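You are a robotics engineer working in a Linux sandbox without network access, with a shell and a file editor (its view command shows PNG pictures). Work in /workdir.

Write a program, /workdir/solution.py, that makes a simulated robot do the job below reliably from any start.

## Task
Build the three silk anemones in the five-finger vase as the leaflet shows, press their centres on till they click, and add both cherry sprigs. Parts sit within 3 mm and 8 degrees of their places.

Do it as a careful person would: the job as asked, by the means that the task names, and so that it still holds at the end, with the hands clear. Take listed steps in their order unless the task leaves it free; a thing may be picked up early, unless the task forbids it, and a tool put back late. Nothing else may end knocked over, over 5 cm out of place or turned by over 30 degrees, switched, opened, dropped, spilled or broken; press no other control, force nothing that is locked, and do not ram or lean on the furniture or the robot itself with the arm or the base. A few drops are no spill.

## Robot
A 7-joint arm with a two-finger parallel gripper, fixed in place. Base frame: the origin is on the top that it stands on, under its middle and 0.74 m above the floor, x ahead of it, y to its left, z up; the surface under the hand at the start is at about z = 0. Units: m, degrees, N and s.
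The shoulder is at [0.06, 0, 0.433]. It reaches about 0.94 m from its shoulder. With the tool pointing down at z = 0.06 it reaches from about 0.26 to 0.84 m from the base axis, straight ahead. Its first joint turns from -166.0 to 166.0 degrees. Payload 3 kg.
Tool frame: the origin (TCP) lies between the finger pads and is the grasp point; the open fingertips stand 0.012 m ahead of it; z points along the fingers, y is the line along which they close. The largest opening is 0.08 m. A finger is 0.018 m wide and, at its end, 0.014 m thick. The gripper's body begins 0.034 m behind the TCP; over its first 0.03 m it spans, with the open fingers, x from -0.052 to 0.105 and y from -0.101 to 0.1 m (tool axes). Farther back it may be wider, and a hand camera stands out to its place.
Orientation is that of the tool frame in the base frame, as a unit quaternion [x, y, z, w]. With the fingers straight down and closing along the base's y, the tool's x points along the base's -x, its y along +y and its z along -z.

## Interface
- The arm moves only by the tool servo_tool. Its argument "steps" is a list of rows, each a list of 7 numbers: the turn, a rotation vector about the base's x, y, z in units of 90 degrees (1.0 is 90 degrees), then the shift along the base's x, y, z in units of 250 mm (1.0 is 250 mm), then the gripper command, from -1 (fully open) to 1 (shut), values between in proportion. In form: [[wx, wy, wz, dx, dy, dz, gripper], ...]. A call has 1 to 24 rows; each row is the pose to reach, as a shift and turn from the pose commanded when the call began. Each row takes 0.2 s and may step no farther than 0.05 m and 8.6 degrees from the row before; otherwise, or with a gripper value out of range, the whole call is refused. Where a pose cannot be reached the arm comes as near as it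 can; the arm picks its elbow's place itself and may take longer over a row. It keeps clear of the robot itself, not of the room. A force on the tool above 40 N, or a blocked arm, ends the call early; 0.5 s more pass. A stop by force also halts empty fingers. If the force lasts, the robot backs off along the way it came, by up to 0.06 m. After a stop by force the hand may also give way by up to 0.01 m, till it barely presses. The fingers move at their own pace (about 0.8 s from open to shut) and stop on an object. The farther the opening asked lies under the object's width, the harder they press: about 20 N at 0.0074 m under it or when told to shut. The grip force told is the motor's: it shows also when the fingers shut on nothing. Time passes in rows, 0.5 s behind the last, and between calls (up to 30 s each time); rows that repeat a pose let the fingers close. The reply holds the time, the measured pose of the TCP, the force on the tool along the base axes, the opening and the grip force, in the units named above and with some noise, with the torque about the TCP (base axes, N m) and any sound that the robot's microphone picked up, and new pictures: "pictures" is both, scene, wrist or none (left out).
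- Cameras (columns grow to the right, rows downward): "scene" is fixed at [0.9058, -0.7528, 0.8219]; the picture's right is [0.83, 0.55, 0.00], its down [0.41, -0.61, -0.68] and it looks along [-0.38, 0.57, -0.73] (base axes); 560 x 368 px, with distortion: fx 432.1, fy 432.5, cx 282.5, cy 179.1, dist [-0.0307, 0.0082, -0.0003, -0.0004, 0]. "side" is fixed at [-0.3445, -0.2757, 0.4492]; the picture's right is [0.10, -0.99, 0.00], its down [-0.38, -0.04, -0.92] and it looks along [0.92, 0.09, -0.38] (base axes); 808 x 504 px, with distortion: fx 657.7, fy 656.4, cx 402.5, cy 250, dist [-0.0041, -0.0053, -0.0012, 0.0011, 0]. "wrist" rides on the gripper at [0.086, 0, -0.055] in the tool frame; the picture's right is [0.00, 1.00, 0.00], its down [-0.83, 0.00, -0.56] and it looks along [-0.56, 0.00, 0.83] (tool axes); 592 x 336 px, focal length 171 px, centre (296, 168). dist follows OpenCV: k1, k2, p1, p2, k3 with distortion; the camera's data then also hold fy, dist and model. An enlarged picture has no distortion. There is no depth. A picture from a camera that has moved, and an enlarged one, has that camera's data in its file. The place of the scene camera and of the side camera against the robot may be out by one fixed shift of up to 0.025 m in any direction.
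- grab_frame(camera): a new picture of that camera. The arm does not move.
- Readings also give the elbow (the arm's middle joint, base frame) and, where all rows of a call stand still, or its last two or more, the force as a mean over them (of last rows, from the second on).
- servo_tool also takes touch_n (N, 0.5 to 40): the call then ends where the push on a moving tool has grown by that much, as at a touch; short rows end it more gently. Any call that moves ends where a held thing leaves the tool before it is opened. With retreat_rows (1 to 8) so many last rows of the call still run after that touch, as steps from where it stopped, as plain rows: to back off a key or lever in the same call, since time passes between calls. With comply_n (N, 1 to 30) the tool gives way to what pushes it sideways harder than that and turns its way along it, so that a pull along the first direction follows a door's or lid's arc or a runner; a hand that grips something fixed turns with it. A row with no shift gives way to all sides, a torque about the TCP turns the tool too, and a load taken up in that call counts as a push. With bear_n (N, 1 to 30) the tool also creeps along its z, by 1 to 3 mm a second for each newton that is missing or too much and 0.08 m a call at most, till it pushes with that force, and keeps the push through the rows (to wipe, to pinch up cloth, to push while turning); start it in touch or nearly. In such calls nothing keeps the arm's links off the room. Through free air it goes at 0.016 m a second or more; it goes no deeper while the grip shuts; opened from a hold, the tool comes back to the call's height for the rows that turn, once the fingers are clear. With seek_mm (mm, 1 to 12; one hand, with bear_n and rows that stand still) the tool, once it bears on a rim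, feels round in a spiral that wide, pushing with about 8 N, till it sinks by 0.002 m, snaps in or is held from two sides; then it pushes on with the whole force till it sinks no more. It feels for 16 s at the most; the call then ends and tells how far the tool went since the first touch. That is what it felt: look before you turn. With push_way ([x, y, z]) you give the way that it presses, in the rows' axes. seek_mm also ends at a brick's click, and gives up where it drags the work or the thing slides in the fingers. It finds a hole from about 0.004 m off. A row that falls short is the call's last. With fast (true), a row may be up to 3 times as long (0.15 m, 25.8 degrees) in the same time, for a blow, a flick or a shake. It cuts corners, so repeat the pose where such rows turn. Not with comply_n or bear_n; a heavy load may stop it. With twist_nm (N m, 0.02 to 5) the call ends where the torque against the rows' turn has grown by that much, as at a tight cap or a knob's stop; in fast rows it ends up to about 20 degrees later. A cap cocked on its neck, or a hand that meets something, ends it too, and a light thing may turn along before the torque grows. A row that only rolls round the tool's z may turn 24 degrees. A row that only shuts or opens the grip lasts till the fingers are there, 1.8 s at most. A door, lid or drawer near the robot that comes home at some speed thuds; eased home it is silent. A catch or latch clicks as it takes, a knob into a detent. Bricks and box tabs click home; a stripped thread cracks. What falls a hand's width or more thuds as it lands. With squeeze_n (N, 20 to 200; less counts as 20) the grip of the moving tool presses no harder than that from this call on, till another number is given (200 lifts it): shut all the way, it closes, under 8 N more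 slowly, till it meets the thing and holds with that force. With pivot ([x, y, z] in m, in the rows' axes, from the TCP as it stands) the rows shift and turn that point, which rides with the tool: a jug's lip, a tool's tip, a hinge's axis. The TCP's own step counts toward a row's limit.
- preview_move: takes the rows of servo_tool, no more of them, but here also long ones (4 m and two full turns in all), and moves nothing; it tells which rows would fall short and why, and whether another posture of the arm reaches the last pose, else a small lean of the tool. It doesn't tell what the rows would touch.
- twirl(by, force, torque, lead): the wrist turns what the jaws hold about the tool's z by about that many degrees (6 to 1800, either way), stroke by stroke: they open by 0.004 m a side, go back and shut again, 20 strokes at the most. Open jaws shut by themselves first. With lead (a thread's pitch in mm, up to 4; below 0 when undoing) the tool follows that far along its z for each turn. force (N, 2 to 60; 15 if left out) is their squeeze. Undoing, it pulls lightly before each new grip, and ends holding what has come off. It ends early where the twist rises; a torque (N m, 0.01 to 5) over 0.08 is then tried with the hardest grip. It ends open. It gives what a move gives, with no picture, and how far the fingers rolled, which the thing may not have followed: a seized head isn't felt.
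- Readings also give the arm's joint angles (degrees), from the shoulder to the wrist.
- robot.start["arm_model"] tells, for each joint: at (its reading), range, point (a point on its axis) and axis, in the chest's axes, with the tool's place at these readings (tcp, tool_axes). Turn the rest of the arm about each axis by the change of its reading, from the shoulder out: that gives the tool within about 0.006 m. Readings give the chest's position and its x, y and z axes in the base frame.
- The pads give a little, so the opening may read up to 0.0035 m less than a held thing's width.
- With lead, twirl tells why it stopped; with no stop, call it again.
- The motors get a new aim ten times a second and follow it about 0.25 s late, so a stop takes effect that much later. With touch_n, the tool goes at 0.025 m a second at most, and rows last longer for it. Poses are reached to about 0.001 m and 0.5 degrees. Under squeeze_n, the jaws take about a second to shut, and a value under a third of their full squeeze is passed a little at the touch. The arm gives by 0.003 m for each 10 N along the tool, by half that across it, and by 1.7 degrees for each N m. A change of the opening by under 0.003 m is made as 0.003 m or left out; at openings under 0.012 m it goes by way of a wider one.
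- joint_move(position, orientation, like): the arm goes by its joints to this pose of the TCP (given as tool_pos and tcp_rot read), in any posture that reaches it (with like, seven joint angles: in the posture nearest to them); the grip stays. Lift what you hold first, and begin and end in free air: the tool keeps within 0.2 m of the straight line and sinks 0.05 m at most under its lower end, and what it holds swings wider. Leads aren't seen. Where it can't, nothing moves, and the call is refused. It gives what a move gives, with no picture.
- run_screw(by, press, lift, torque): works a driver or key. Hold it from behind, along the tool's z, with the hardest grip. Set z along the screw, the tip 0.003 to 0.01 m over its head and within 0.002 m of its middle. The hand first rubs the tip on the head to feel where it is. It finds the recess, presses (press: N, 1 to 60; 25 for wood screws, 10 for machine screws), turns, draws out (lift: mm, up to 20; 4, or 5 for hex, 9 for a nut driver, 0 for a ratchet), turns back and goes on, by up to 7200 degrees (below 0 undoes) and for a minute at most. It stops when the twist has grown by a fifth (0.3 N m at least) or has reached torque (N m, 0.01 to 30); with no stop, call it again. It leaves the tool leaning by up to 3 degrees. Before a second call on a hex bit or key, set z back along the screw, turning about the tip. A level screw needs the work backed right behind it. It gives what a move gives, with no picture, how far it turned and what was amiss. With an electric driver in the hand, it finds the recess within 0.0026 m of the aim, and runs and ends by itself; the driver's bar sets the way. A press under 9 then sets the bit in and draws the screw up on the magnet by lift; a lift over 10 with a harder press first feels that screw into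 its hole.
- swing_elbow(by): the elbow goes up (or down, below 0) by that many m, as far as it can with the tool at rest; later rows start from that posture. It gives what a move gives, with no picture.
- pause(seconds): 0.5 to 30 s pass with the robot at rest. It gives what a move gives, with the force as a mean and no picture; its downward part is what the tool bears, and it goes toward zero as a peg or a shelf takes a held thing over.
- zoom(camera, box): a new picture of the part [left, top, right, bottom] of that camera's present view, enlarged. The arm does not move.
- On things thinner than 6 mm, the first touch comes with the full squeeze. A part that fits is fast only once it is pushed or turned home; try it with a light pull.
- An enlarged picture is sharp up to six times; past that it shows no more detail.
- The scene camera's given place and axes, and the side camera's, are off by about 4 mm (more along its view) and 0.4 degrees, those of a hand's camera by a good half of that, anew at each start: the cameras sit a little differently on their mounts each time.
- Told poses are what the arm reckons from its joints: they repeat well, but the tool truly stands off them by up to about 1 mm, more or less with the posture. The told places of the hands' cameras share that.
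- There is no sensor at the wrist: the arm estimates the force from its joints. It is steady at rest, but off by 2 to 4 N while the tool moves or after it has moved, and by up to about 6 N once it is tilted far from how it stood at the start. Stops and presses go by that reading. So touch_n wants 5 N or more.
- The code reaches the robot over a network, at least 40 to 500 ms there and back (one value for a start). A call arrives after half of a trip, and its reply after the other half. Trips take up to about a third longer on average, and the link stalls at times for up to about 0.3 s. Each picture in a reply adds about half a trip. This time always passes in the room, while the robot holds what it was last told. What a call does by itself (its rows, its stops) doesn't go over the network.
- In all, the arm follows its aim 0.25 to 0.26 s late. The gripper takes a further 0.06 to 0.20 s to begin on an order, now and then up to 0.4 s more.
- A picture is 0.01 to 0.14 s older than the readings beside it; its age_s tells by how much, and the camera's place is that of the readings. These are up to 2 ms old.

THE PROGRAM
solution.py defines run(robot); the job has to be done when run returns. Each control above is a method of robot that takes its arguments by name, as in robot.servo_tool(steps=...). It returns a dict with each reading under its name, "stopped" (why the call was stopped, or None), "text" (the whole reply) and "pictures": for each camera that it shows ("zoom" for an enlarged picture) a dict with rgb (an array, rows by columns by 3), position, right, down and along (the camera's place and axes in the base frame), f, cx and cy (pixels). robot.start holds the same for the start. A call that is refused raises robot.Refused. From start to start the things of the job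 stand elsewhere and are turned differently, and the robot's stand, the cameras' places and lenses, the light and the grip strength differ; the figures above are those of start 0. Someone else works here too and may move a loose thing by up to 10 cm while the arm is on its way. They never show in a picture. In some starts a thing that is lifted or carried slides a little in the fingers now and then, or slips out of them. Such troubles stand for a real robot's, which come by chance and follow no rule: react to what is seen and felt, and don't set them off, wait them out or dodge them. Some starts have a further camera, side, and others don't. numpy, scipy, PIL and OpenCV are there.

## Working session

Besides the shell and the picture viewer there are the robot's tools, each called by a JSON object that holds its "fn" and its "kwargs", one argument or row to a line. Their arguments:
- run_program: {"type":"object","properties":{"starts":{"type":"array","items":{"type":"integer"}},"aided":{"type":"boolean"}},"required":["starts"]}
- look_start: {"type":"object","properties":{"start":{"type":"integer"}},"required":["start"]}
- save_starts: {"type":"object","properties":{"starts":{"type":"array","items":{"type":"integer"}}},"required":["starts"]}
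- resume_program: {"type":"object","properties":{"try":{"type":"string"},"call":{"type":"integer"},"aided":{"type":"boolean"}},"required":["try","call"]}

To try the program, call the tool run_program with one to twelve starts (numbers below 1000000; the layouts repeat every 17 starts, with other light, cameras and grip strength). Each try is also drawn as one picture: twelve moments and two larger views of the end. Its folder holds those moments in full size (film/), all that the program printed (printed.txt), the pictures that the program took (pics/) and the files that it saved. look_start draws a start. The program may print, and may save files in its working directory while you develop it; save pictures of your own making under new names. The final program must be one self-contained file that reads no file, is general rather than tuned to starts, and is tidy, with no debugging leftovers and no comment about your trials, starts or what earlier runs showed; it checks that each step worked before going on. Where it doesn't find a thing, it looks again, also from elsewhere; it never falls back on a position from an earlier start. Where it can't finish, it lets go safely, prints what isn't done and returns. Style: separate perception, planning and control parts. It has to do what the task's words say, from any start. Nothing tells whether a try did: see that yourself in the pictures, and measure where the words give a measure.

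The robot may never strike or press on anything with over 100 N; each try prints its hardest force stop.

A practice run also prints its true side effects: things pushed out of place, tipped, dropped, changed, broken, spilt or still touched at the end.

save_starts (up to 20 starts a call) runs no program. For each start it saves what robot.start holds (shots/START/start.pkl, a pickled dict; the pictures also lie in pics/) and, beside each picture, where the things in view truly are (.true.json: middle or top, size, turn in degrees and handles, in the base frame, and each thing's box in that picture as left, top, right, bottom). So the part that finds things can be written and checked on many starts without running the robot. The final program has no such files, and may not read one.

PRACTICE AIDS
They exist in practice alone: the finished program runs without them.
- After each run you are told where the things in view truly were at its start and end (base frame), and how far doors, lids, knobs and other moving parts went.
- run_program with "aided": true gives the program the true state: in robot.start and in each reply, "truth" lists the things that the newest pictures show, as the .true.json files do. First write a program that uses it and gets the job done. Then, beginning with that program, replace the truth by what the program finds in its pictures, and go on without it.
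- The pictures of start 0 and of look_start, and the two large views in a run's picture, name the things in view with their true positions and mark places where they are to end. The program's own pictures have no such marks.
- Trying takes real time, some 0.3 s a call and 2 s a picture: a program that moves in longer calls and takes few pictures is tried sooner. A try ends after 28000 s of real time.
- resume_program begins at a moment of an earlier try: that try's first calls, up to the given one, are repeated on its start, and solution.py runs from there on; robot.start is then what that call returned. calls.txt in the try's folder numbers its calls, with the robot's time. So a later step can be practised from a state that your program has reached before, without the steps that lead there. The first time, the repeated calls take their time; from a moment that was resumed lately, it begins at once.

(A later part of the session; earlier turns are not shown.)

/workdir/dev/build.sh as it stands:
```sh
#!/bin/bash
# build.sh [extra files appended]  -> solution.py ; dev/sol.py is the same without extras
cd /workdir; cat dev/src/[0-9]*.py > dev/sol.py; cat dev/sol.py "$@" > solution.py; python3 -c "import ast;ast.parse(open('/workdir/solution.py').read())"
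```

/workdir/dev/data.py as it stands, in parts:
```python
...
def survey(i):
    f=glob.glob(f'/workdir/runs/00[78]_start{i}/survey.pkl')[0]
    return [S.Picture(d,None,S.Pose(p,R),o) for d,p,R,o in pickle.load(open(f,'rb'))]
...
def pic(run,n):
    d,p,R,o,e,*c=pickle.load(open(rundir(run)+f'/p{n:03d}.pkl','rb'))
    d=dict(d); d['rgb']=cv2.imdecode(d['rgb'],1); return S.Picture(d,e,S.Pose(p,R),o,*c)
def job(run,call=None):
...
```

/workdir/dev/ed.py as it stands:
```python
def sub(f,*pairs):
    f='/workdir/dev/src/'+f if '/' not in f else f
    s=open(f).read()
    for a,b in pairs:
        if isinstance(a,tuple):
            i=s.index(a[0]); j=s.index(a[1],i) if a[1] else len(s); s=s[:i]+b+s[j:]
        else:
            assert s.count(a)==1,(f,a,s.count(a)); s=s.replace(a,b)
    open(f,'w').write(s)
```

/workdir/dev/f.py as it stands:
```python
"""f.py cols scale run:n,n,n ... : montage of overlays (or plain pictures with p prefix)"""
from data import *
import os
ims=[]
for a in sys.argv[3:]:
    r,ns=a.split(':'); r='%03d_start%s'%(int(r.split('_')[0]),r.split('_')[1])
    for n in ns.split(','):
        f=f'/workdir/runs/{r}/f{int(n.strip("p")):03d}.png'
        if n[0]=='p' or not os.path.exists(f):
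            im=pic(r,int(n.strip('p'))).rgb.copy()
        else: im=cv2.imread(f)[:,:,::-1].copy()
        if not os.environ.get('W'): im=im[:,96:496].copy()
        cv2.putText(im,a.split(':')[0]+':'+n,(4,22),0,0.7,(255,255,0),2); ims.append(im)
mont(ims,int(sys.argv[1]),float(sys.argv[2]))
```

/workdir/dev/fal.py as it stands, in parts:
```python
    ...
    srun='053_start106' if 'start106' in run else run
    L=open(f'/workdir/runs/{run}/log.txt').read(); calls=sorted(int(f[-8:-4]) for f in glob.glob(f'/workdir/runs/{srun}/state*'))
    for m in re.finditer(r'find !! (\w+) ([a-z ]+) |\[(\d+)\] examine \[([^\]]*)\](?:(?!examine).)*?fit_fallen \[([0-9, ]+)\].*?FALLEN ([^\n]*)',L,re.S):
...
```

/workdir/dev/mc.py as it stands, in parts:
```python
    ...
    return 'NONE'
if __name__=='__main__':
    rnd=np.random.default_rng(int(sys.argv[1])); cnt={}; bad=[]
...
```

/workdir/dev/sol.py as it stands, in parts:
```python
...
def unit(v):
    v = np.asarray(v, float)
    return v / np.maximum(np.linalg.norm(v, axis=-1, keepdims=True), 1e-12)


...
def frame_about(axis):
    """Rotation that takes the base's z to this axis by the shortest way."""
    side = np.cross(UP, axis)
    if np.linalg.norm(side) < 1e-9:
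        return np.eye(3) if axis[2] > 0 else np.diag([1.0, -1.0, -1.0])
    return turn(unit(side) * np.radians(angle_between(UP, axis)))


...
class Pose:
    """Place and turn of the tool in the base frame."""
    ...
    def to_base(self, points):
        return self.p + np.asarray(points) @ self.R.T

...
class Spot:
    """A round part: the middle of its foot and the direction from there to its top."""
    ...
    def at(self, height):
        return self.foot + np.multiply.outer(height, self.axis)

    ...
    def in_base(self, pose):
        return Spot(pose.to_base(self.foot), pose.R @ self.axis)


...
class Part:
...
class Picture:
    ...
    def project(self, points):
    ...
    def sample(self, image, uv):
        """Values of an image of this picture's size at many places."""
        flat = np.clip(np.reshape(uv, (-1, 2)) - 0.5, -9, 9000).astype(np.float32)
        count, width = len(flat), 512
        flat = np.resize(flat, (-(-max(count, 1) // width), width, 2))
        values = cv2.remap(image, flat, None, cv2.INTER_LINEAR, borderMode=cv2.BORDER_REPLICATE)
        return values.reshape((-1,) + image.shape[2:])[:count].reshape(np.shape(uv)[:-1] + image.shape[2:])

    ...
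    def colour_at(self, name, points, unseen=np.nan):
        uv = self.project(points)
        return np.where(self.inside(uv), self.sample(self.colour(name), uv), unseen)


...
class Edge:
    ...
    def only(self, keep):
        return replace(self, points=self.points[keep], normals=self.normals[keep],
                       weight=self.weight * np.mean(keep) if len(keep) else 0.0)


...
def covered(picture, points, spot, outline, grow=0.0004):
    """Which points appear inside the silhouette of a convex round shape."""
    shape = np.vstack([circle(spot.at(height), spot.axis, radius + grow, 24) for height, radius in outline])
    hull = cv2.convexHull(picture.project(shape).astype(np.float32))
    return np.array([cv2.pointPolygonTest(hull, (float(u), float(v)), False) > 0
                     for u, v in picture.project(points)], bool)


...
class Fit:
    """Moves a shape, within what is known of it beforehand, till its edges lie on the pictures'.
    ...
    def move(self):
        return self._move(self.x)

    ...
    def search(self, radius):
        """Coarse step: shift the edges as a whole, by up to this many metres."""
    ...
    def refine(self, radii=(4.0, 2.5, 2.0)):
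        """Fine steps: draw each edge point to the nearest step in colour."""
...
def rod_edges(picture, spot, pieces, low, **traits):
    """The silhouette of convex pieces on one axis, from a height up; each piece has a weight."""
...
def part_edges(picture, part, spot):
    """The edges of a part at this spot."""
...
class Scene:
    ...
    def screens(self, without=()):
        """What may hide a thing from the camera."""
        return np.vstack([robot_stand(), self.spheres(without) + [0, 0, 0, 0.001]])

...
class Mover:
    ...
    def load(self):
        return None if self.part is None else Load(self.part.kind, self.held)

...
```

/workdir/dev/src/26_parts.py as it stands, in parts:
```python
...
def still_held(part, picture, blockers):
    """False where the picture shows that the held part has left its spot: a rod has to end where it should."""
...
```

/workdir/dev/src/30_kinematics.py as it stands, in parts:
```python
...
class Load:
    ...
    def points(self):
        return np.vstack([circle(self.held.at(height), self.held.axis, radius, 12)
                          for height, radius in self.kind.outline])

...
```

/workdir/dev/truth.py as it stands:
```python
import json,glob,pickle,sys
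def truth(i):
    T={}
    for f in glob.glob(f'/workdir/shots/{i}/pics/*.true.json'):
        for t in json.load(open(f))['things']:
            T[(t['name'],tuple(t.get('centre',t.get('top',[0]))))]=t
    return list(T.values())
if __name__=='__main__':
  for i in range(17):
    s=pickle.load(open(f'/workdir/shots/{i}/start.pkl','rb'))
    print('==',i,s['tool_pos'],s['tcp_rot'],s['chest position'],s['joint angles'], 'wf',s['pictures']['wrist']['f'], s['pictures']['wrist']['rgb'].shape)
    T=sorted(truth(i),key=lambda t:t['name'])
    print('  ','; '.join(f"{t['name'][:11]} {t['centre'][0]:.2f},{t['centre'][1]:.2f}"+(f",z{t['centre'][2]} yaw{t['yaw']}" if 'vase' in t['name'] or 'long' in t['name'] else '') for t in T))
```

```bash
cd /workdir/dev; W=1 python3 f.py 3 0.7 59_126:p128,p131,p142 59_130:66,69,71,81,78 59_131:p23; sed -n '1,/^class Scene/p' src/26_parts.py
```

```text
def rod_edges(picture, spot, pieces, low, **traits):
    """The silhouette of convex pieces on one axis, from a height up; each piece has a weight."""
    edges = []
    for outline, weight in pieces:
        if outline[-1][0] > low + 0.002:
            cut = ((low, outline[0][1]),) + outline[1:] if outline[0][0] < low else outline
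            edge = outline_edge(picture, spot, cut, **traits)
            keep = (edge.points - spot.foot) @ spot.axis > (low + 0.0005 if low else -1)
            for other, _ in pieces:
                if other is not outline and other[-1][0] > low + 0.002:
                    keep &= ~covered(picture, edge.points, spot, other)
            edges.append(replace(edge.only(keep), weight=weight))
    return edges


def foot_edge(picture, kind, spot):
    """The end of a rod, as far as it shows past the rod's wider top."""
    top, traits = (kind.outline[2:], {"darker": True}) if kind is SPRIG else (kind.outline[1:], {"colour": "green"})
    edge = circle_edge(picture, spot, 0.0005, SHAFT_RADIUS, 36, **traits)
    down = unit(picture.project(spot.foot) - picture.project(spot.at(0.01)))
    edge = replace(edge.only(edge.normals @ down > 0.4), weight=0.4)
    return edge.only(~covered(picture, edge.points, spot, top) & ~picture.behind_hand(edge.points))


def foot_shows(picture, kind, spot, blockers):
    edge = foot_edge(picture, kind, spot)
    edge = edge.only(~hidden_by(blockers, picture.eye, edge.points))
    if edge.weight < 0.2 or not picture.inside(picture.project(edge.points), 3).all():
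        return False
    found, strength = nearest_steps(picture, edge, 1.5)
    if edge.colour:
        strength *= 1 - picture.sample(picture.colour(edge.colour), found + 4 * edge.normals)
    return strength.mean() > 0.45


def stick_edges(picture, part, spot):
    """The edges of a stem or a sprig; where it stands in a hole, that hole's rim is one of them."""
    kind = part.kind
    if part.sunk:
        end = circle_edge(picture, spot, part.sunk, Rack.BORE_RADIUS, 24, darker=True, weight=0.5)
        end = end.only(~covered(picture, end.points, spot, ((part.sunk, SHAFT_RADIUS), (0.06, SHAFT_RADIUS)), 0.0)
                       & ~covered(picture, end.points, spot, kind.outline[2:], 0.002))
    else:
        end = foot_edge(picture, kind, spot)
    if kind in STEMS:
        shaft, collar, pin = ((0, SHAFT_RADIUS), kind.outline[1]), kind.outline[1:4], kind.outline[4:]
        return [end] + rod_edges(picture, spot, [(shaft, 0.35), (collar, 0.3), (pin, 0.35)], part.sunk, colour="green")
    head = outline_edge(picture, spot, kind.outline[2:], colour="pink", weight=0.3, rough=True)
    shaft = rod_edges(picture, spot, [(((0, 0.0037), (0.066, SHAFT_RADIUS)), 0.9)], part.sunk, darker=True)[0]
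    return [end, head, shaft.only(~covered(picture, shaft.points, spot, kind.outline[2:], 0.003))]


def centre_edges(picture, spot):
    """Its string of gold beads, and its dark outline away from them."""
    beads = circle_edge(picture, spot, BEADS_HEIGHT, BEADS_RADIUS, 48, colour="gold", beads=True, weight=0.7)
    body = outline_edge(picture, spot, CENTRE.outline, darker=True, weight=0.8)
    heights = (body.points - spot.foot) @ spot.axis
    return [beads.only(~hidden_by(balls(spot.at(np.array([0.006, 0.0115])), 0.0085), picture.eye, beads.points)),
            body.only((heights < 0.006) | (heights > 0.0145)), replace(body, rough=True, weight=0.3)]


def part_edges(picture, part, spot):
    """The edges of a part at this spot."""
    kind = part.kind
    if kind in RODS:
        return stick_edges(picture, part, spot)
    if kind is CENTRE:
        return centre_edges(picture, spot)
    facing = unit(picture.eye - spot.foot) @ spot.axis
    weight = min(1, 2 * abs(facing))
    hole = circle_edge(picture, spot, kind.rise if facing > 0 else COUNTERSINK, HOLE_RADIUS, 24,
                       darker=True, weight=0.4 * weight)
    if kind is CALYX and facing < -0.4:
        return [circle_edge(picture, spot, *kind.outline[1], 64, colour="green", weight=0.4), hole,
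                circle_edge(picture, spot, 0.0, HOLE_RADIUS + COUNTERSINK, 32, weight=0.2)]
    if kind is CALYX:
        rim = (circle_edge(picture, spot, kind.rise, 0.0135, 64) if facing > 0.4
               else outline_edge(picture, spot, kind.outline))
        return [replace(rim, colour="green", weight=0.6), hole]
    hub = circle_edge(picture, spot, kind.rise if facing > 0 else 0.0, HUB_RADIUS, 48, weight=0.6 * weight)
    petals = outline_edge(picture, spot, [(height - 0.001, radius - 0.001) for height, radius in kind.outline[1:]],
                          colour=part.colour if part.colour in COLOURS else "plain", weight=0.6, rough=True)
    return [petals] + [edge.only(seen_through(picture, edge.points, spot, kind.height - 0.001, kind.radius - 0.001)
                                 | (facing < 0)) for edge in (hub, hole)]


def fit_part(part, pictures, frame, spread, radius, blockers=()):
    """Where the pictures show the part, and the fit."""
    fit = Fit(lambda picture, move: part_edges(picture, part, part.spot.in_base(move)),
              pictures, frame, spread, blockers=blockers).run(radius)
    return part.spot.in_base(fit.move), fit


def fit_resting(part, picture, radius, blockers):
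    """Fit a part on the table or in the rack; a rod that has dropped back into its hole may lean there."""
    upright = part.spot.axis[2] > 0.9
    lean, spin = 1.5 if part.sunk else 0.0, 0.0 if upright else 4.0
    frame = Pose(part.spot.at(part.sunk) if upright else part.middle, np.eye(3))

    def fit_at(spot):
        return fit_part(replace(part, spot=spot), [picture], frame, [radius / 2, radius / 2, 0.0002, lean, lean, spin],
                        radius, blockers)
    first = fit_at(part.spot)
    if not part.sunk or first[1].support > 0.6:
        return first
    axes = unit(UP + heading(YAWS[::4]) * np.tan(np.radians(Rack.LEAN)))
    best = max((fit_at(Spot(frame.p - axis * part.sunk, axis)) for axis in axes), key=lambda found: found[1].score)
    return best if best[1].score > first[1].score + 0.15 else first


def blossoms_show(picture, spot):
    """Whether a sprig's head shows at this spot; from above it hides the shaft."""
    return np.mean(picture.colour_at("pink", circle(spot.at(0.1), spot.axis, 0.006, 16), 0.0)) > 0.4


def fit_from(part, start, picture, spread, radius, blockers=()):
    """Fit a held part, beginning with it at this spot."""
    fit = Fit(lambda picture, move: part_edges(picture, part, start.in_base(move)), [picture], picture.tool, spread,
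              blockers=blockers)
    fit.search(radius).refine((9, 7, 6, 5, 4, 3, 2.5, 2))
    return start.in_base(fit.move), fit


def swung(spot, tool, roll, swing):
    """The spot turned between the fingers by these degrees."""
    R = turn(tool.R @ np.radians([roll, swing, 0]))
    return spot.in_base(Pose(tool.p - R @ tool.p, R))


def slid(kind, spot, picture, length):
    """A held rod slid down by this length and swung so that its foot shows at the same place."""
    sight, grip = unit(spot.foot - picture.eye), spot.at(kind.hold)
    foot = spot.foot + sight * length / max(-sight @ spot.axis, 0.3)
    return Spot(foot, unit(grip - foot))


def fit_held_rod(part, picture, blockers):
    """The nearest swing at which the rod's foot shows; a stem's collar then tells how far it has slid."""
    def sound(found):
        return found[1].support > SURE and foot_shows(picture, part.kind, found[0], blockers)
    first = fit_part(part, [picture], picture.tool, [0.001, 0.0007, 0.001, 1.5, 2, 0], 0.005, blockers)
    others = (fit_from(part, swung(part.spot, picture.tool, 0, swing), picture, [0.002, 0.002, 0.004, 3, 3, 0], 0.004,
                       blockers) for size in range(0, 28, 3) for swing in {size, -size})
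    spot, fit = best = next(filter(sound, chain([first], others)), first)
    if part.kind in STEMS and fit.support < 0.8:
        for length in (-0.008, -0.004, 0.004, 0.008, 0.012, 0.016):
            other = fit_from(part, slid(part.kind, spot, picture, length), picture, [0.001] * 3 + [1, 1, 0], 0.002,
                             blockers)
            if sound(other) and other[1].support > max(fit.support + 0.12, best[1].support):
                best = other
    return best


def fit_held(part, picture, blockers):
    """Where the part sits in the fingers; it may have slid or swung since it was last seen."""
    if part.kind in RODS:
        return fit_held_rod(part, picture, blockers)
    spot, best = fit_part(part, [picture], picture.tool, [0.002, 0.0007, 0.001, 1.5, 4, 0], 0.005)
    score = best.score + 0.06
    for roll, swing in [(roll, swing) for swing in (0, -16, 16, -32, 32) for roll in (0, -12, 12)]:
        if best.support > 0.72:
            break
        other, fit = fit_from(part, swung(part.spot, picture.tool, roll, swing), picture,
                              [0.005, 0.002, 0.005, 12, 12, 0], 0.012)
        if fit.score - 0.002 * abs(swing) > score:
            spot, best, score = other, fit, fit.score - 0.002 * abs(swing)
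    return spot, best


def shaft_share(part, picture, points, blockers):
    """The share of these places at which a rod like this one shows; a half if they are out of sight."""
    points = points[~picture.behind_hand(points, 0.0015) & ~hidden_by(blockers, picture.eye, points)
                    & picture.inside(picture.project(points))]
    if len(points) < 3:
        return 0.5
    if part.kind in STEMS:
        return np.mean(picture.colour_at("green", points) > 0.4)
    side = unit(np.cross(part.spot.axis, picture.eye - points[0])) * 0.0065
    middle, left, right = (picture.sample(picture.tones, picture.project(points + way * side))[:, 2]
                           for way in (0, -1, 1))
    return np.mean((middle < np.minimum(left, right) - 0.15) | (middle < np.maximum(left, right) - 0.6)
                   | (picture.colour_at("pink", points) > 0.4))


def still_held(part, picture, blockers):
    """False where the picture shows that the held part has left its spot: a rod has to end where it should."""
    if part.kind in RODS:
        end, axis = part.spot.at(part.sunk), part.spot.axis
        beyond = unit(np.cross(axis, np.cross(picture.eye - end, axis)))
        own, past = (shaft_share(part, picture, segment(end + way * near, end + way * far, 0.0007), blockers)
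                     for way, near, far in ((axis, 0.002, 0.012), (beyond, 0.0075, 0.011)))
        _log("SHOWN", own, past)
        return own >= 0.5 >= past
    spot, fit = fit_part(part, [picture], picture.tool, [0.002, 0.001, 0.001, 3, 4, 0], 0.005)
    return fit.support > 0.3 and np.linalg.norm(np.cross(spot.foot - part.spot.foot, part.spot.axis)) < 0.003


def fit_mouth(mouth, pictures, radius, blockers=()):
    fit = Fit(lambda picture, move: mouth_edges(picture, mouth.in_base(move)), pictures,
              Pose(mouth.foot, np.eye(3)), [radius / 2, radius / 2, 0.0002, 0, 0, 0], blockers=blockers).run(radius)
    return mouth.in_base(fit.move), fit


def fit_pin(stack, pictures, radius, blockers=()):
    """Fit the stem by its pin and by the topmost of the parts on it."""
    stem, top = stack[0], stack[-1]

    def edges_of(picture, move):
        spot = stem.spot.in_base(move)
        if top is stem:
            return part_edges(picture, stem, spot)
        pin = stem.kind.outline[4:]
        low = (top.spot.at(top.kind.rise) - stem.spot.foot) @ stem.spot.axis
        edges = rod_edges(picture, spot, [(pin, 1.0)], low, colour="green")
        return edges + [replace(edge, weight=edge.weight * 0.5).only(~covered(picture, edge.points, spot, pin))
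                        for edge in part_edges(picture, top, top.spot.in_base(move))]
    frame = Pose(stem.spot.at(stem.sunk), frame_about(stem.spot.axis))
    return Fit(edges_of, pictures, frame, [radius / 4, radius / 4, 0.0003, 0.7, 0.7, 0], blockers=blockers).run(radius)


def sits_home(part, stack, pictures, blockers):
    """Whether the pictures show the part at its spot on top of the stack, or in the empty tube."""
    if part.kind is SPRIG:
        return all(blossoms_show(picture, part.spot) for picture in pictures)
    frame = Pose(part.spot.at(part.sunk), frame_about(part.spot.axis))
    if part.kind in STEMS:
        return fit_part(part, pictures, frame, [0.0005, 0.0005, 0.002, 1, 1, 0], 0.006, blockers)[1].support > 0.35
    stem, bare = stack[0], part.kind is not CENTRE

    def edges_of(picture, move):
        return [edge.only(~(bare & covered(picture, edge.points, stem.spot, stem.kind.outline[4:])))
                for edge in part_edges(picture, part, part.spot.in_base(move))]
    aside = 0.0004 * len(pictures)
    fit = Fit(edges_of, pictures, frame, [aside, aside, 0.004, 2, 2, 0], blockers=blockers).run(0.006)
    spot = part.spot.in_base(fit.move)
    height = (spot.foot - part.spot.foot) @ part.spot.axis
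    _log("SEAT", part, round(height * 1000, 2), angle_between(spot.axis, part.spot.axis).round(1), round(fit.support, 2))
    return (fit.support > 0.35 and angle_between(spot.axis, part.spot.axis) < 10
            and (abs(height) < 0.0023 if bare else -0.004 < height < 0.008))


def resting_spots(kind, place, pictures):
    """The ways in which a part that shows at this place may lie there, the likeliest first."""
    if kind in RODS:
        seen_at, test = (0.092, ("bark", 0.005, 0.06)) if kind is SPRIG else (kind.height / 2, ("green", 0.01, 0.11))
        spots = [Spot(place + UP * 0.006 - axis * seen_at, axis) for axis in heading(np.radians(range(0, 360, 4)))]
        evidence = np.array([rod_evidence(pictures, spot, *test) for spot in spots])
        evidence = ndimage.gaussian_filter1d(evidence, 1.5, mode="wrap")
        peaks = np.flatnonzero(evidence == ndimage.maximum_filter1d(evidence, 15, mode="wrap"))
        return [Spot(spots[i].at(slide), spots[i].axis)
                for i in peaks[np.argsort(-evidence[peaks])[:2]] for slide in (0.0, -0.022, 0.022)]
    tilts, sides = (np.radians([40, 75, 105, 140]), YAWS[::4]) if kind in RINGS else ([np.pi / 2], YAWS[::2])
    axes = [UP, -UP] + [UP * np.cos(tilt) + side * np.sin(tilt) for tilt in tilts for side in heading(sides)]
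    return [resting(kind, place, axis) for axis in axes]


def resting(kind, middle, axis):
    """The spot at which the part lies on the table with its middle over a place."""
    lowest = min(height * axis[2] - radius * np.hypot(*axis[:2]) for height, radius in kind.outline)
    return Spot((middle - axis * kind.height / 2) * [1, 1, 0] - UP * lowest, axis)


def petals_match(ring, pictures):
    """Whether petals of the ring's colour reach as far as its rim, and no farther."""
    def share(grow):
        rim = circle(ring.spot.at(ring.kind.height - 0.002), ring.spot.axis, ring.kind.radius + grow, 24)
        return np.mean([picture.sample(likeness(picture, ring.colour), picture.project(rim)) for picture in pictures])
    return share(-0.005) > 0.45 > share(0.004)


def fit_fallen(kind, colour, spots, pictures, blockers):
    """The part as it lies, fitted from the best of several first guesses; None if none holds.

    Each picture rates a fit by itself, as views from different postures differ by a millimetre or two.
    """
    found, score, tilt = None, 0.3, 6 if kind in RODS else 12
    for start in spots:
        part = Part(kind, colour, start)
        frame = Pose(part.middle, np.eye(3))
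        fit = fit_part(part, pictures, frame, [0.008] * 3 + [tilt] * 3, 0.016, blockers)[1]
        part.spot = start.in_base(fit.refine((6, 5, 4, 3, 2.5, 2)).move)
        views = [fit_part(part, [picture], frame, [0.001] * 3 + [2] * 3, 0.003, blockers)[1] for picture in pictures]
        lowest = part.spheres()[:, 2].min()
        rating = np.mean([view.score for view in views]) - 30 * max(lowest - 0.003, -0.002 - lowest, 0.0)
        if (rating > score and min(view.support for view in views) > 0.25
                and (kind not in RINGS or petals_match(part, pictures))):
            found, score = part, rating
        if score > 0.75:
            break
    if found and kind not in RODS and found.spheres()[:, 2].min() < 0.003:
        axis = found.spot.axis
        found.spot = resting(kind, found.middle, UP * np.sign(axis[2]) if abs(axis[2]) > 0.985 else axis)
    _log("FALLEN", kind.name, found and (found.middle * 1000, found.spot.axis), round(score, 2))
    return found


# ======================================================================================
# Perception: what is known of the room
# ======================================================================================

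@dataclass
class Scene:
```

View /workdir/dev/m.png

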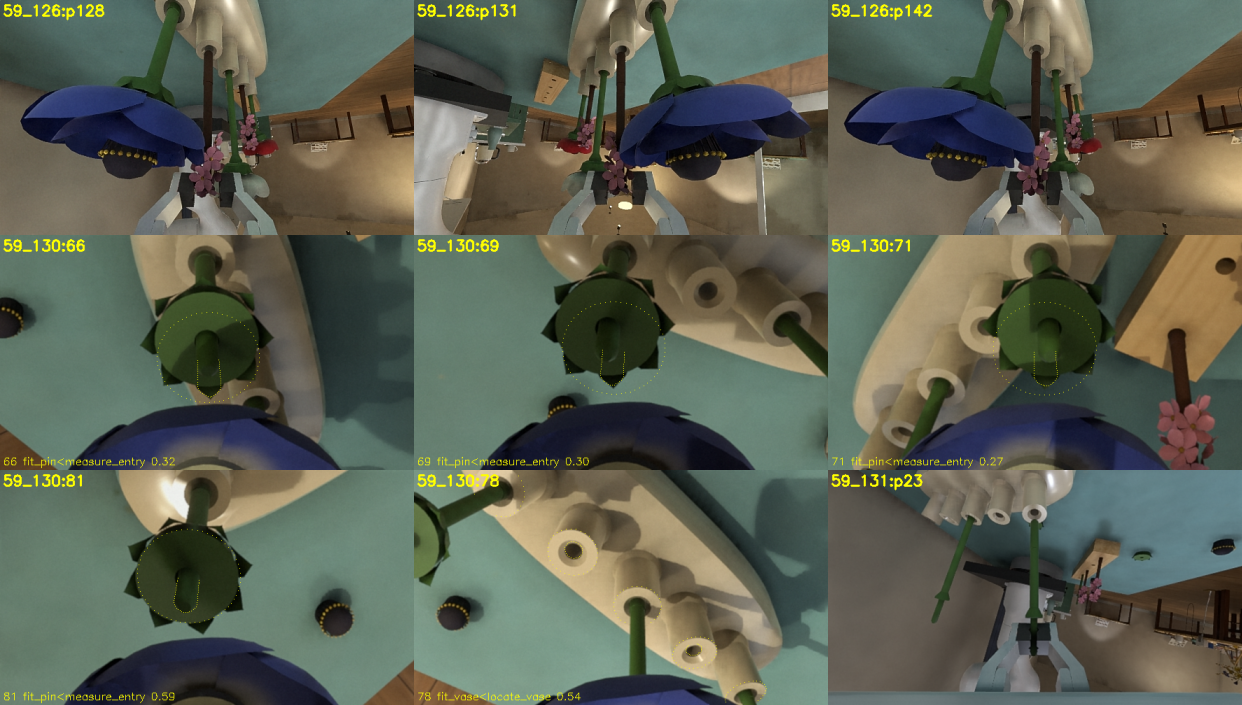

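```bash
cd /workdir/dev; cat > pin.py <<'E'
"""pin.py glob... : first pin fit of each step, by several methods"""
from data import *
import glob,re,os
S._log=lambda *a:None
np.set_printoptions(precision=2,suppress=True,linewidth=200)
def cases(pats):
    for pat in pats:
        for d in sorted(glob.glob('/workdir/runs/'+pat)):
            run=os.path.basename(d); call=None
            for l in open(d+'/log.txt'):
                m=re.match(r'\[(\d+)\] do_step (\d)',l)
                if m: call,tube=int(m[1]),int(m[2])
                m=re.search(r'fit_pin<measure_entry \[(\d+)\]',l)
                if m and call is not None:
                    yield run,call,tube,int(m[1]); call=None
def fit(stack,p,bl,wpin,wtop,search):
    stem,top=stack[0],stack[-1]
    def edges_of(picture,move):
        spot=stem.spot.in_base(move)
        if top is stem: return S.part_edges(picture,stem,spot)
        pin=stem.kind.outline[4:]; low=(top.spot.at(top.kind.rise)-stem.spot.foot)@stem.spot.axis
        return S.rod_edges(picture,spot,[(pin,wpin)],low,colour='green')+[S.replace(e,weight=e.weight*wtop).only(~S.covered(picture,e.points,spot,pin)) for e in S.part_edges(picture,top,top.spot.in_base(move))]
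    frame=S.Pose(stem.spot.at(stem.sunk),S.frame_about(stem.spot.axis)); r=0.005
    f=S.Fit(edges_of,[p],frame,[r/4,r/4,0.0003,0.7,0.7,0],blockers=bl)
    f=f.run(search) if search else f.refine((6,5,4,3,2.5,2))
    tip=stem.spot.at(stem.kind.height)
    return f.support,(f.move.to_base(tip)-tip)*1e3
if __name__=='__main__':
    out=[]
    for run,call,tube,n in cases(sys.argv[2:]):
        j=job(run,call); st=j.scene.stacks[tube]; p=pic(run,n); bl=j.scene.screens(st+[j.scene.vase])
        out.append((run,n,st[-1].kind.name,[fit(st,p,bl,*a) for a in ((1,.5,0.005),(1,.5,0.002),(1,.5,0),(.5,1,0.005),(.3,1.2,0.005))]))
    pickle.dump(out,open(sys.argv[1],'wb'))
E
export OMP_NUM_THREADS=1 OPENBLAS_NUM_THREADS=1; time (python3 pin.py pa.pkl '053_*' '056_start109' '056_start11[0-4]' & python3 pin.py pb.pkl '059_*' '056_start11[5789]' 056_start120; wait); python3 - <<'E'
import pickle,numpy as np
np.set_printoptions(precision=2,suppress=True,linewidth=200)
o=pickle.load(open('pa.pkl','rb'))+pickle.load(open('pb.pkl','rb'))
for k in sorted({x[2] for x in o}):
    c=[x for x in o if x[2]==k]; sup=np.array([[f[0] for f in x[3]] for x in c]); mv=np.array([[f[1] for f in x[3]] for x in c])
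    med=np.median(mv,1); dev=np.linalg.norm(mv-med[:,None],axis=2)
    print(k,len(c),'sup5%',np.percentile(sup,5,0),'med',np.median(sup,0),'dev>0.7',(dev>0.7).sum(0),'move95',np.percentile(np.linalg.norm(med,axis=1),[50,95,100]))
    for x,d,s,m in zip(c,dev,sup,mv):
        if d.max()>0.7: print('    ',x[0],x[1],s,np.linalg.norm(m,axis=1))
E
```

```text
calyx 102 sup5% [0.46 0.46 0.45 0.54 0.64] med [0.65 0.64 0.64 0.7  0.73] dev>0.7 [ 2  2  2  8 10] move95 [0.63 1.29 1.57]
     053_start100 74 [0.7  0.68 0.68 0.59 0.66] [1.32 1.32 1.32 0.62 1.19]
     053_start103 57 [0.51 0.51 0.38 0.64 0.7 ] [1.15 1.15 0.27 1.38 1.53]
     053_start106 57 [0.46 0.41 0.45 0.54 0.7 ] [0.84 0.12 0.58 1.25 1.28]
     053_start106 71 [0.68 0.69 0.66 0.78 0.81] [0.54 0.51 0.33 0.62 0.64]
     053_start97 102 [0.47 0.46 0.49 0.53 0.62] [0.22 0.23 0.33 0.88 0.91]
     053_start99 66 [0.55 0.55 0.56 0.65 0.71] [0.22 0.24 0.23 0.65 0.69]
     059_start125 66 [0.7  0.7  0.7  0.71 0.71] [0.36 0.36 0.36 1.05 1.06]
     059_start126 64 [0.63 0.57 0.57 0.7  0.76] [1.13 1.12 0.76 0.87 0.87]
     059_start128 64 [0.56 0.58 0.57 0.48 0.68] [0.83 0.83 0.83 0.79 1.42]
     059_start130 59 [0.54 0.54 0.55 0.57 0.67] [0.98 0.97 0.98 1.33 1.36]
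     059_start130 66 [0.32 0.59 0.57 0.7  0.78] [5.4  0.44 0.45 0.53 0.56]
     059_start131 69 [0.74 0.71 0.71 0.73 0.76] [0.48 0.5  0.5  1.02 1.18]
     059_start132 70 [0.67 0.67 0.65 0.55 0.67] [1.58 1.58 1.57 2.05 2.07]
     056_start117 69 [0.39 0.41 0.41 0.54 0.66] [0.97 0.97 0.97 0.24 0.22]
     056_start118 68 [0.5  0.53 0.54 0.65 0.73] [0.22 0.26 0.17 0.71 0.72]
large ring 101 sup5% [0.43 0.43 0.44 0.52 0.56] med [0.69 0.69 0.69 0.67 0.7 ] dev>0.7 [1 0 0 2 3] move95 [0.52 1.13 1.36]
     056_start114 100 [0.31 0.32 0.33 0.57 0.69] [1.95 1.04 1.03 1.02 1.02]
     056_start114 107 [0.74 0.74 0.74 0.69 0.75] [0.62 0.62 0.63 0.68 0.75]
     059_start131 103 [0.7  0.7  0.7  0.67 0.68] [0.96 0.96 0.96 0.91 0.82]
     056_start120 90 [0.55 0.54 0.54 0.65 0.74] [0.64 0.64 0.64 0.35 0.39]
long stem 34 sup5% [0.71 0.71 0.7  0.71 0.71] med [0.86 0.86 0.86 0.86 0.86] dev>0.7 [0 0 0 0 0] move95 [0.5  0.86 1.72]
short stem 70 sup5% [0.63 0.62 0.61 0.63 0.63] med [0.81 0.81 0.79 0.81 0.81] dev>0.7 [0 1 4 0 0] move95 [1.45 2.54 4.19]
     053_start106 43 [0.63 0.66 0.64 0.63 0.63] [1.83 1.84 2.55 1.83 1.83]
     053_start97 65 [0.94 0.95 0.11 0.94 0.94] [1.83 1.83 0.37 1.83 1.83]
     053_start97 73 [0.68 0.33 0.33 0.68 0.68] [4.19 2.37 2.49 4.19 4.19]
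     056_start118 40 [0.65 0.68 0.71 0.65 0.65] [1.92 1.93 2.61 1.92 1.92]
small ring 101 sup5% [0.5  0.51 0.5  0.5  0.5 ] med [0.66 0.66 0.66 0.67 0.73] dev>0.7 [0 0 0 4 4] move95 [0.44 0.95 1.62]
     053_start101 120 [0.74 0.74 0.74 0.61 0.73] [0.92 0.93 0.94 0.65 0.66]
     053_start108 122 [0.73 0.73 0.73 0.79 0.83] [0.35 0.35 0.33 0.49 0.48]
     059_start128 113 [0.56 0.56 0.56 0.66 0.77] [1.62 1.63 1.62 1.36 1.37]
     056_start117 111 [0.66 0.65 0.62 0.54 0.65] [0.11 0.1  0.1  0.85 0.86]
real	1m6.698s
user	1m51.751s
sys	0m1.643s
```

```bash
cd /workdir/dev; cat > e.py <<'E'
from ed import sub
sub('26_parts.py',
("""    return Fit(edges_of, pictures, frame, [radius / 4, radius / 4, 0.0003, 0.7, 0.7, 0], blockers=blockers).run(radius)
""","""    spread = [radius / 4, radius / 4, 0.0003, 0.7, 0.7, 0]
    return max((Fit(edges_of, pictures, frame, spread, blockers=blockers).run(reach) for reach in (radius, radius / 3)),
               key=lambda fit: fit.support)
"""),
(("    side = unit(np.cross(part.spot.axis, picture.eye - points[0])) * 0.0065","def still_held"),
'''    side = unit(np.cross(part.spot.axis, picture.eye - points[0])) * 0.0065
    middle, left, right, bark = (picture.sample(picture.tones, picture.project(where))[:, 2] for where in (
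        points, points - side, points + side, part.spot.at(part.sunk + np.linspace(0.002, 0.03, 15))))
    stands_out = (middle < np.minimum(left, right) - 0.15) | (middle < np.maximum(left, right) - 0.6)
    return np.mean(stands_out & (middle < np.percentile(bark, 80) + BK) | (picture.colour_at("pink", points) > 0.4))


'''))
E
python3 e.py; cd ..; dev/build.sh; cd dev; cat > t1.py <<'E'
from data import *
import glob,re,os
np.set_printoptions(precision=2,suppress=True,linewidth=200)
rec=[]; S._log=lambda *a:rec.append(a[1:])
rows=[]
for d in sorted(glob.glob('/workdir/runs/05[369]_*')):
    run=os.path.basename(d); kind=None; j=None
    if '116' in run: continue
    for l in open(d+'/log.txt'):
        m=re.match(r'\[(\d+)\] do_step (\d) (\w+)',l)
        if m: call,tube,kind=int(m[1]),int(m[2]),m[3]
        if kind!='sprig': continue
        m=re.search(r'held \[(.*?)\] \[(.*?)\]',l)
        if m: held=S.Spot(np.array(m[1].split(),float)/1e3,S.unit(np.array(m[2].split(),float)))
        m=re.search(r'measure_entry \[(\d+)\]',l)
        if m: n=int(m[1]); sunk=0
        m=re.search(r'DEPTH sprig \d (\S+)',l)
        if m: sunk=float(m[1])/1e3
        if 'SHOWN' in l:
            n+=1; p=pic(run,n); j=job(run,call)
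            part=S.Part(S.SPRIG,'pink',held.in_base(p.tool),max(sunk,0)); r=[]
            for bk in (9,0.5,0.25):
                S.BK=bk; S.still_held(part,p,j.scene.screens([j.scene.vase])); r+=list(rec[-1])
            rows.append(r)
            if min(r[::2])<0.75 or max(r[1::2])>0.3: print(run,n,np.array(r))
print(len(rows))
E
python3 t1.py
```

```text
053_start101 135 [1.   0.33 1.   0.   1.   0.  ]
053_start102 121 [1.   0.43 1.   0.29 1.   0.14]
053_start103 163 [1.   0.43 1.   0.   1.   0.  ]
053_start104 130 [0.5 0.5 0.5 0.5 0.5 0.5]
053_start104 131 [0.5 0.5 0.5 0.5 0.5 0.5]
053_start106 129 [0.5 0.  0.5 0.  0.5 0. ]
053_start108 130 [1.   0.57 1.   0.43 1.   0.29]
053_start108 133 [1.   0.5  1.   0.33 1.   0.33]
053_start108 140 [1.   0.57 1.   0.29 1.   0.29]
053_start97 161 [1.  0.5 1.  0.5 1.  0.5]
053_start97 162 [1.  0.5 1.  0.5 1.  0.5]
053_start98 148 [0.5 0.5 0.5 0.5 0.5 0.5]
053_start98 149 [0.5 0.5 0.5 0.5 0.5 0.5]
053_start99 124 [1.  0.5 1.  0.  1.  0. ]
053_start99 125 [1.   0.43 1.   0.   1.   0.  ]
056_start109 131 [1.   0.43 1.   0.43 1.   0.29]
056_start110 135 [1.   0.57 1.   0.43 1.   0.43]
056_start110 138 [1.   0.43 1.   0.29 1.   0.29]
056_start112 144 [0.5 0.5 0.5 0.5 0.5 0.5]
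056_start112 145 [0.5 0.5 0.5 0.5 0.5 0.5]
056_start113 130 [1.   0.33 1.   0.   1.   0.  ]
056_start114 144 [1.  0.5 1.  0.5 1.  0.5]
056_start117 133 [0.5 0.5 0.5 0.5 0.5 0.5]
056_start117 134 [0.5 0.5 0.5 0.5 0.5 0.5]
056_start118 148 [1.  0.5 1.  0.5 1.  0.5]
056_start118 149 [0.5 0.5 0.5 0.5 0.5 0.5]
056_start120 133 [1.   0.33 1.   0.17 1.   0.17]
059_start121 127 [1.  0.5 1.  0.5 1.  0.5]
059_start121 128 [0.5 0.5 0.5 0.5 0.5 0.5]
059_start121 134 [0.5 0.5 0.5 0.5 0.5 0.5]
059_start121 135 [0.5 0.5 0.5 0.5 0.5 0.5]
059_start122 127 [0.5  0.17 0.5  0.   0.5  0.  ]
059_start123 147 [1.  0.5 1.  0.5 1.  0.5]
059_start123 148 [0.5 0.5 0.5 0.5 0.5 0.5]
059_start126 128 [1.   0.57 1.   0.57 1.   0.43]
059_start126 131 [1.   0.71 1.   0.57 1.   0.43]
059_start126 142 [1.   0.71 1.   0.57 1.   0.43]
059_start126 145 [1.   0.5  1.   0.33 1.   0.17]
059_start128 137 [0.5 0.  0.5 0.  0.5 0. ]
059_start129 134 [1.   0.43 1.   0.   1.   0.  ]
059_start131 138 [0.5 0.5 0.5 0.5 0.5 0.5]
059_start131 139 [0.5 0.5 0.5 0.5 0.5 0.5]
059_start132 134 [0.5 0.5 0.5 0.5 0.5 0.5]
059_start132 135 [0.5 0.5 0.5 0.5 0.5 0.5]
143
```

```bash
cd /workdir && grep -n "BK" dev/src/*.py; wc -l dev/src/*.py; cat dev/build.sh; cat dev/ed.py
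```

```text
dev/src/26_parts.py:184:    return np.mean(stands_out & (middle < np.percentile(bark, 80) + BK) | (picture.colour_at("pink", points) > 0.4))
    13 dev/src/00_head.py
   113 dev/src/10_geometry.py
   189 dev/src/15_things.py
   130 dev/src/20_pictures.py
   229 dev/src/22_survey.py
   249 dev/src/24_fit.py
   369 dev/src/26_parts.py
   464 dev/src/30_kinematics.py
   247 dev/src/34_plans.py
   140 dev/src/40_control.py
    71 dev/src/42_mover.py
   215 dev/src/46_lookout.py
   346 dev/src/50_task.py
  2775 total
#!/bin/bash
# build.sh [extra files appended]  -> solution.py ; dev/sol.py is the same without extras
cd /workdir; cat dev/src/[0-9]*.py > dev/sol.py; cat dev/sol.py "$@" > solution.py; python3 -c "import ast;ast.parse(open('/workdir/solution.py').read())"
def sub(f,*pairs):
    f='/workdir/dev/src/'+f if '/' not in f else f
    s=open(f).read()
    for a,b in pairs:
        if isinstance(a,tuple):
            i=s.index(a[0]); j=s.index(a[1],i) if a[1] else len(s); s=s[:i]+b+s[j:]
        else:
            assert s.count(a)==1,(f,a,s.count(a)); s=s.replace(a,b)
    open(f,'w').write(s)
```

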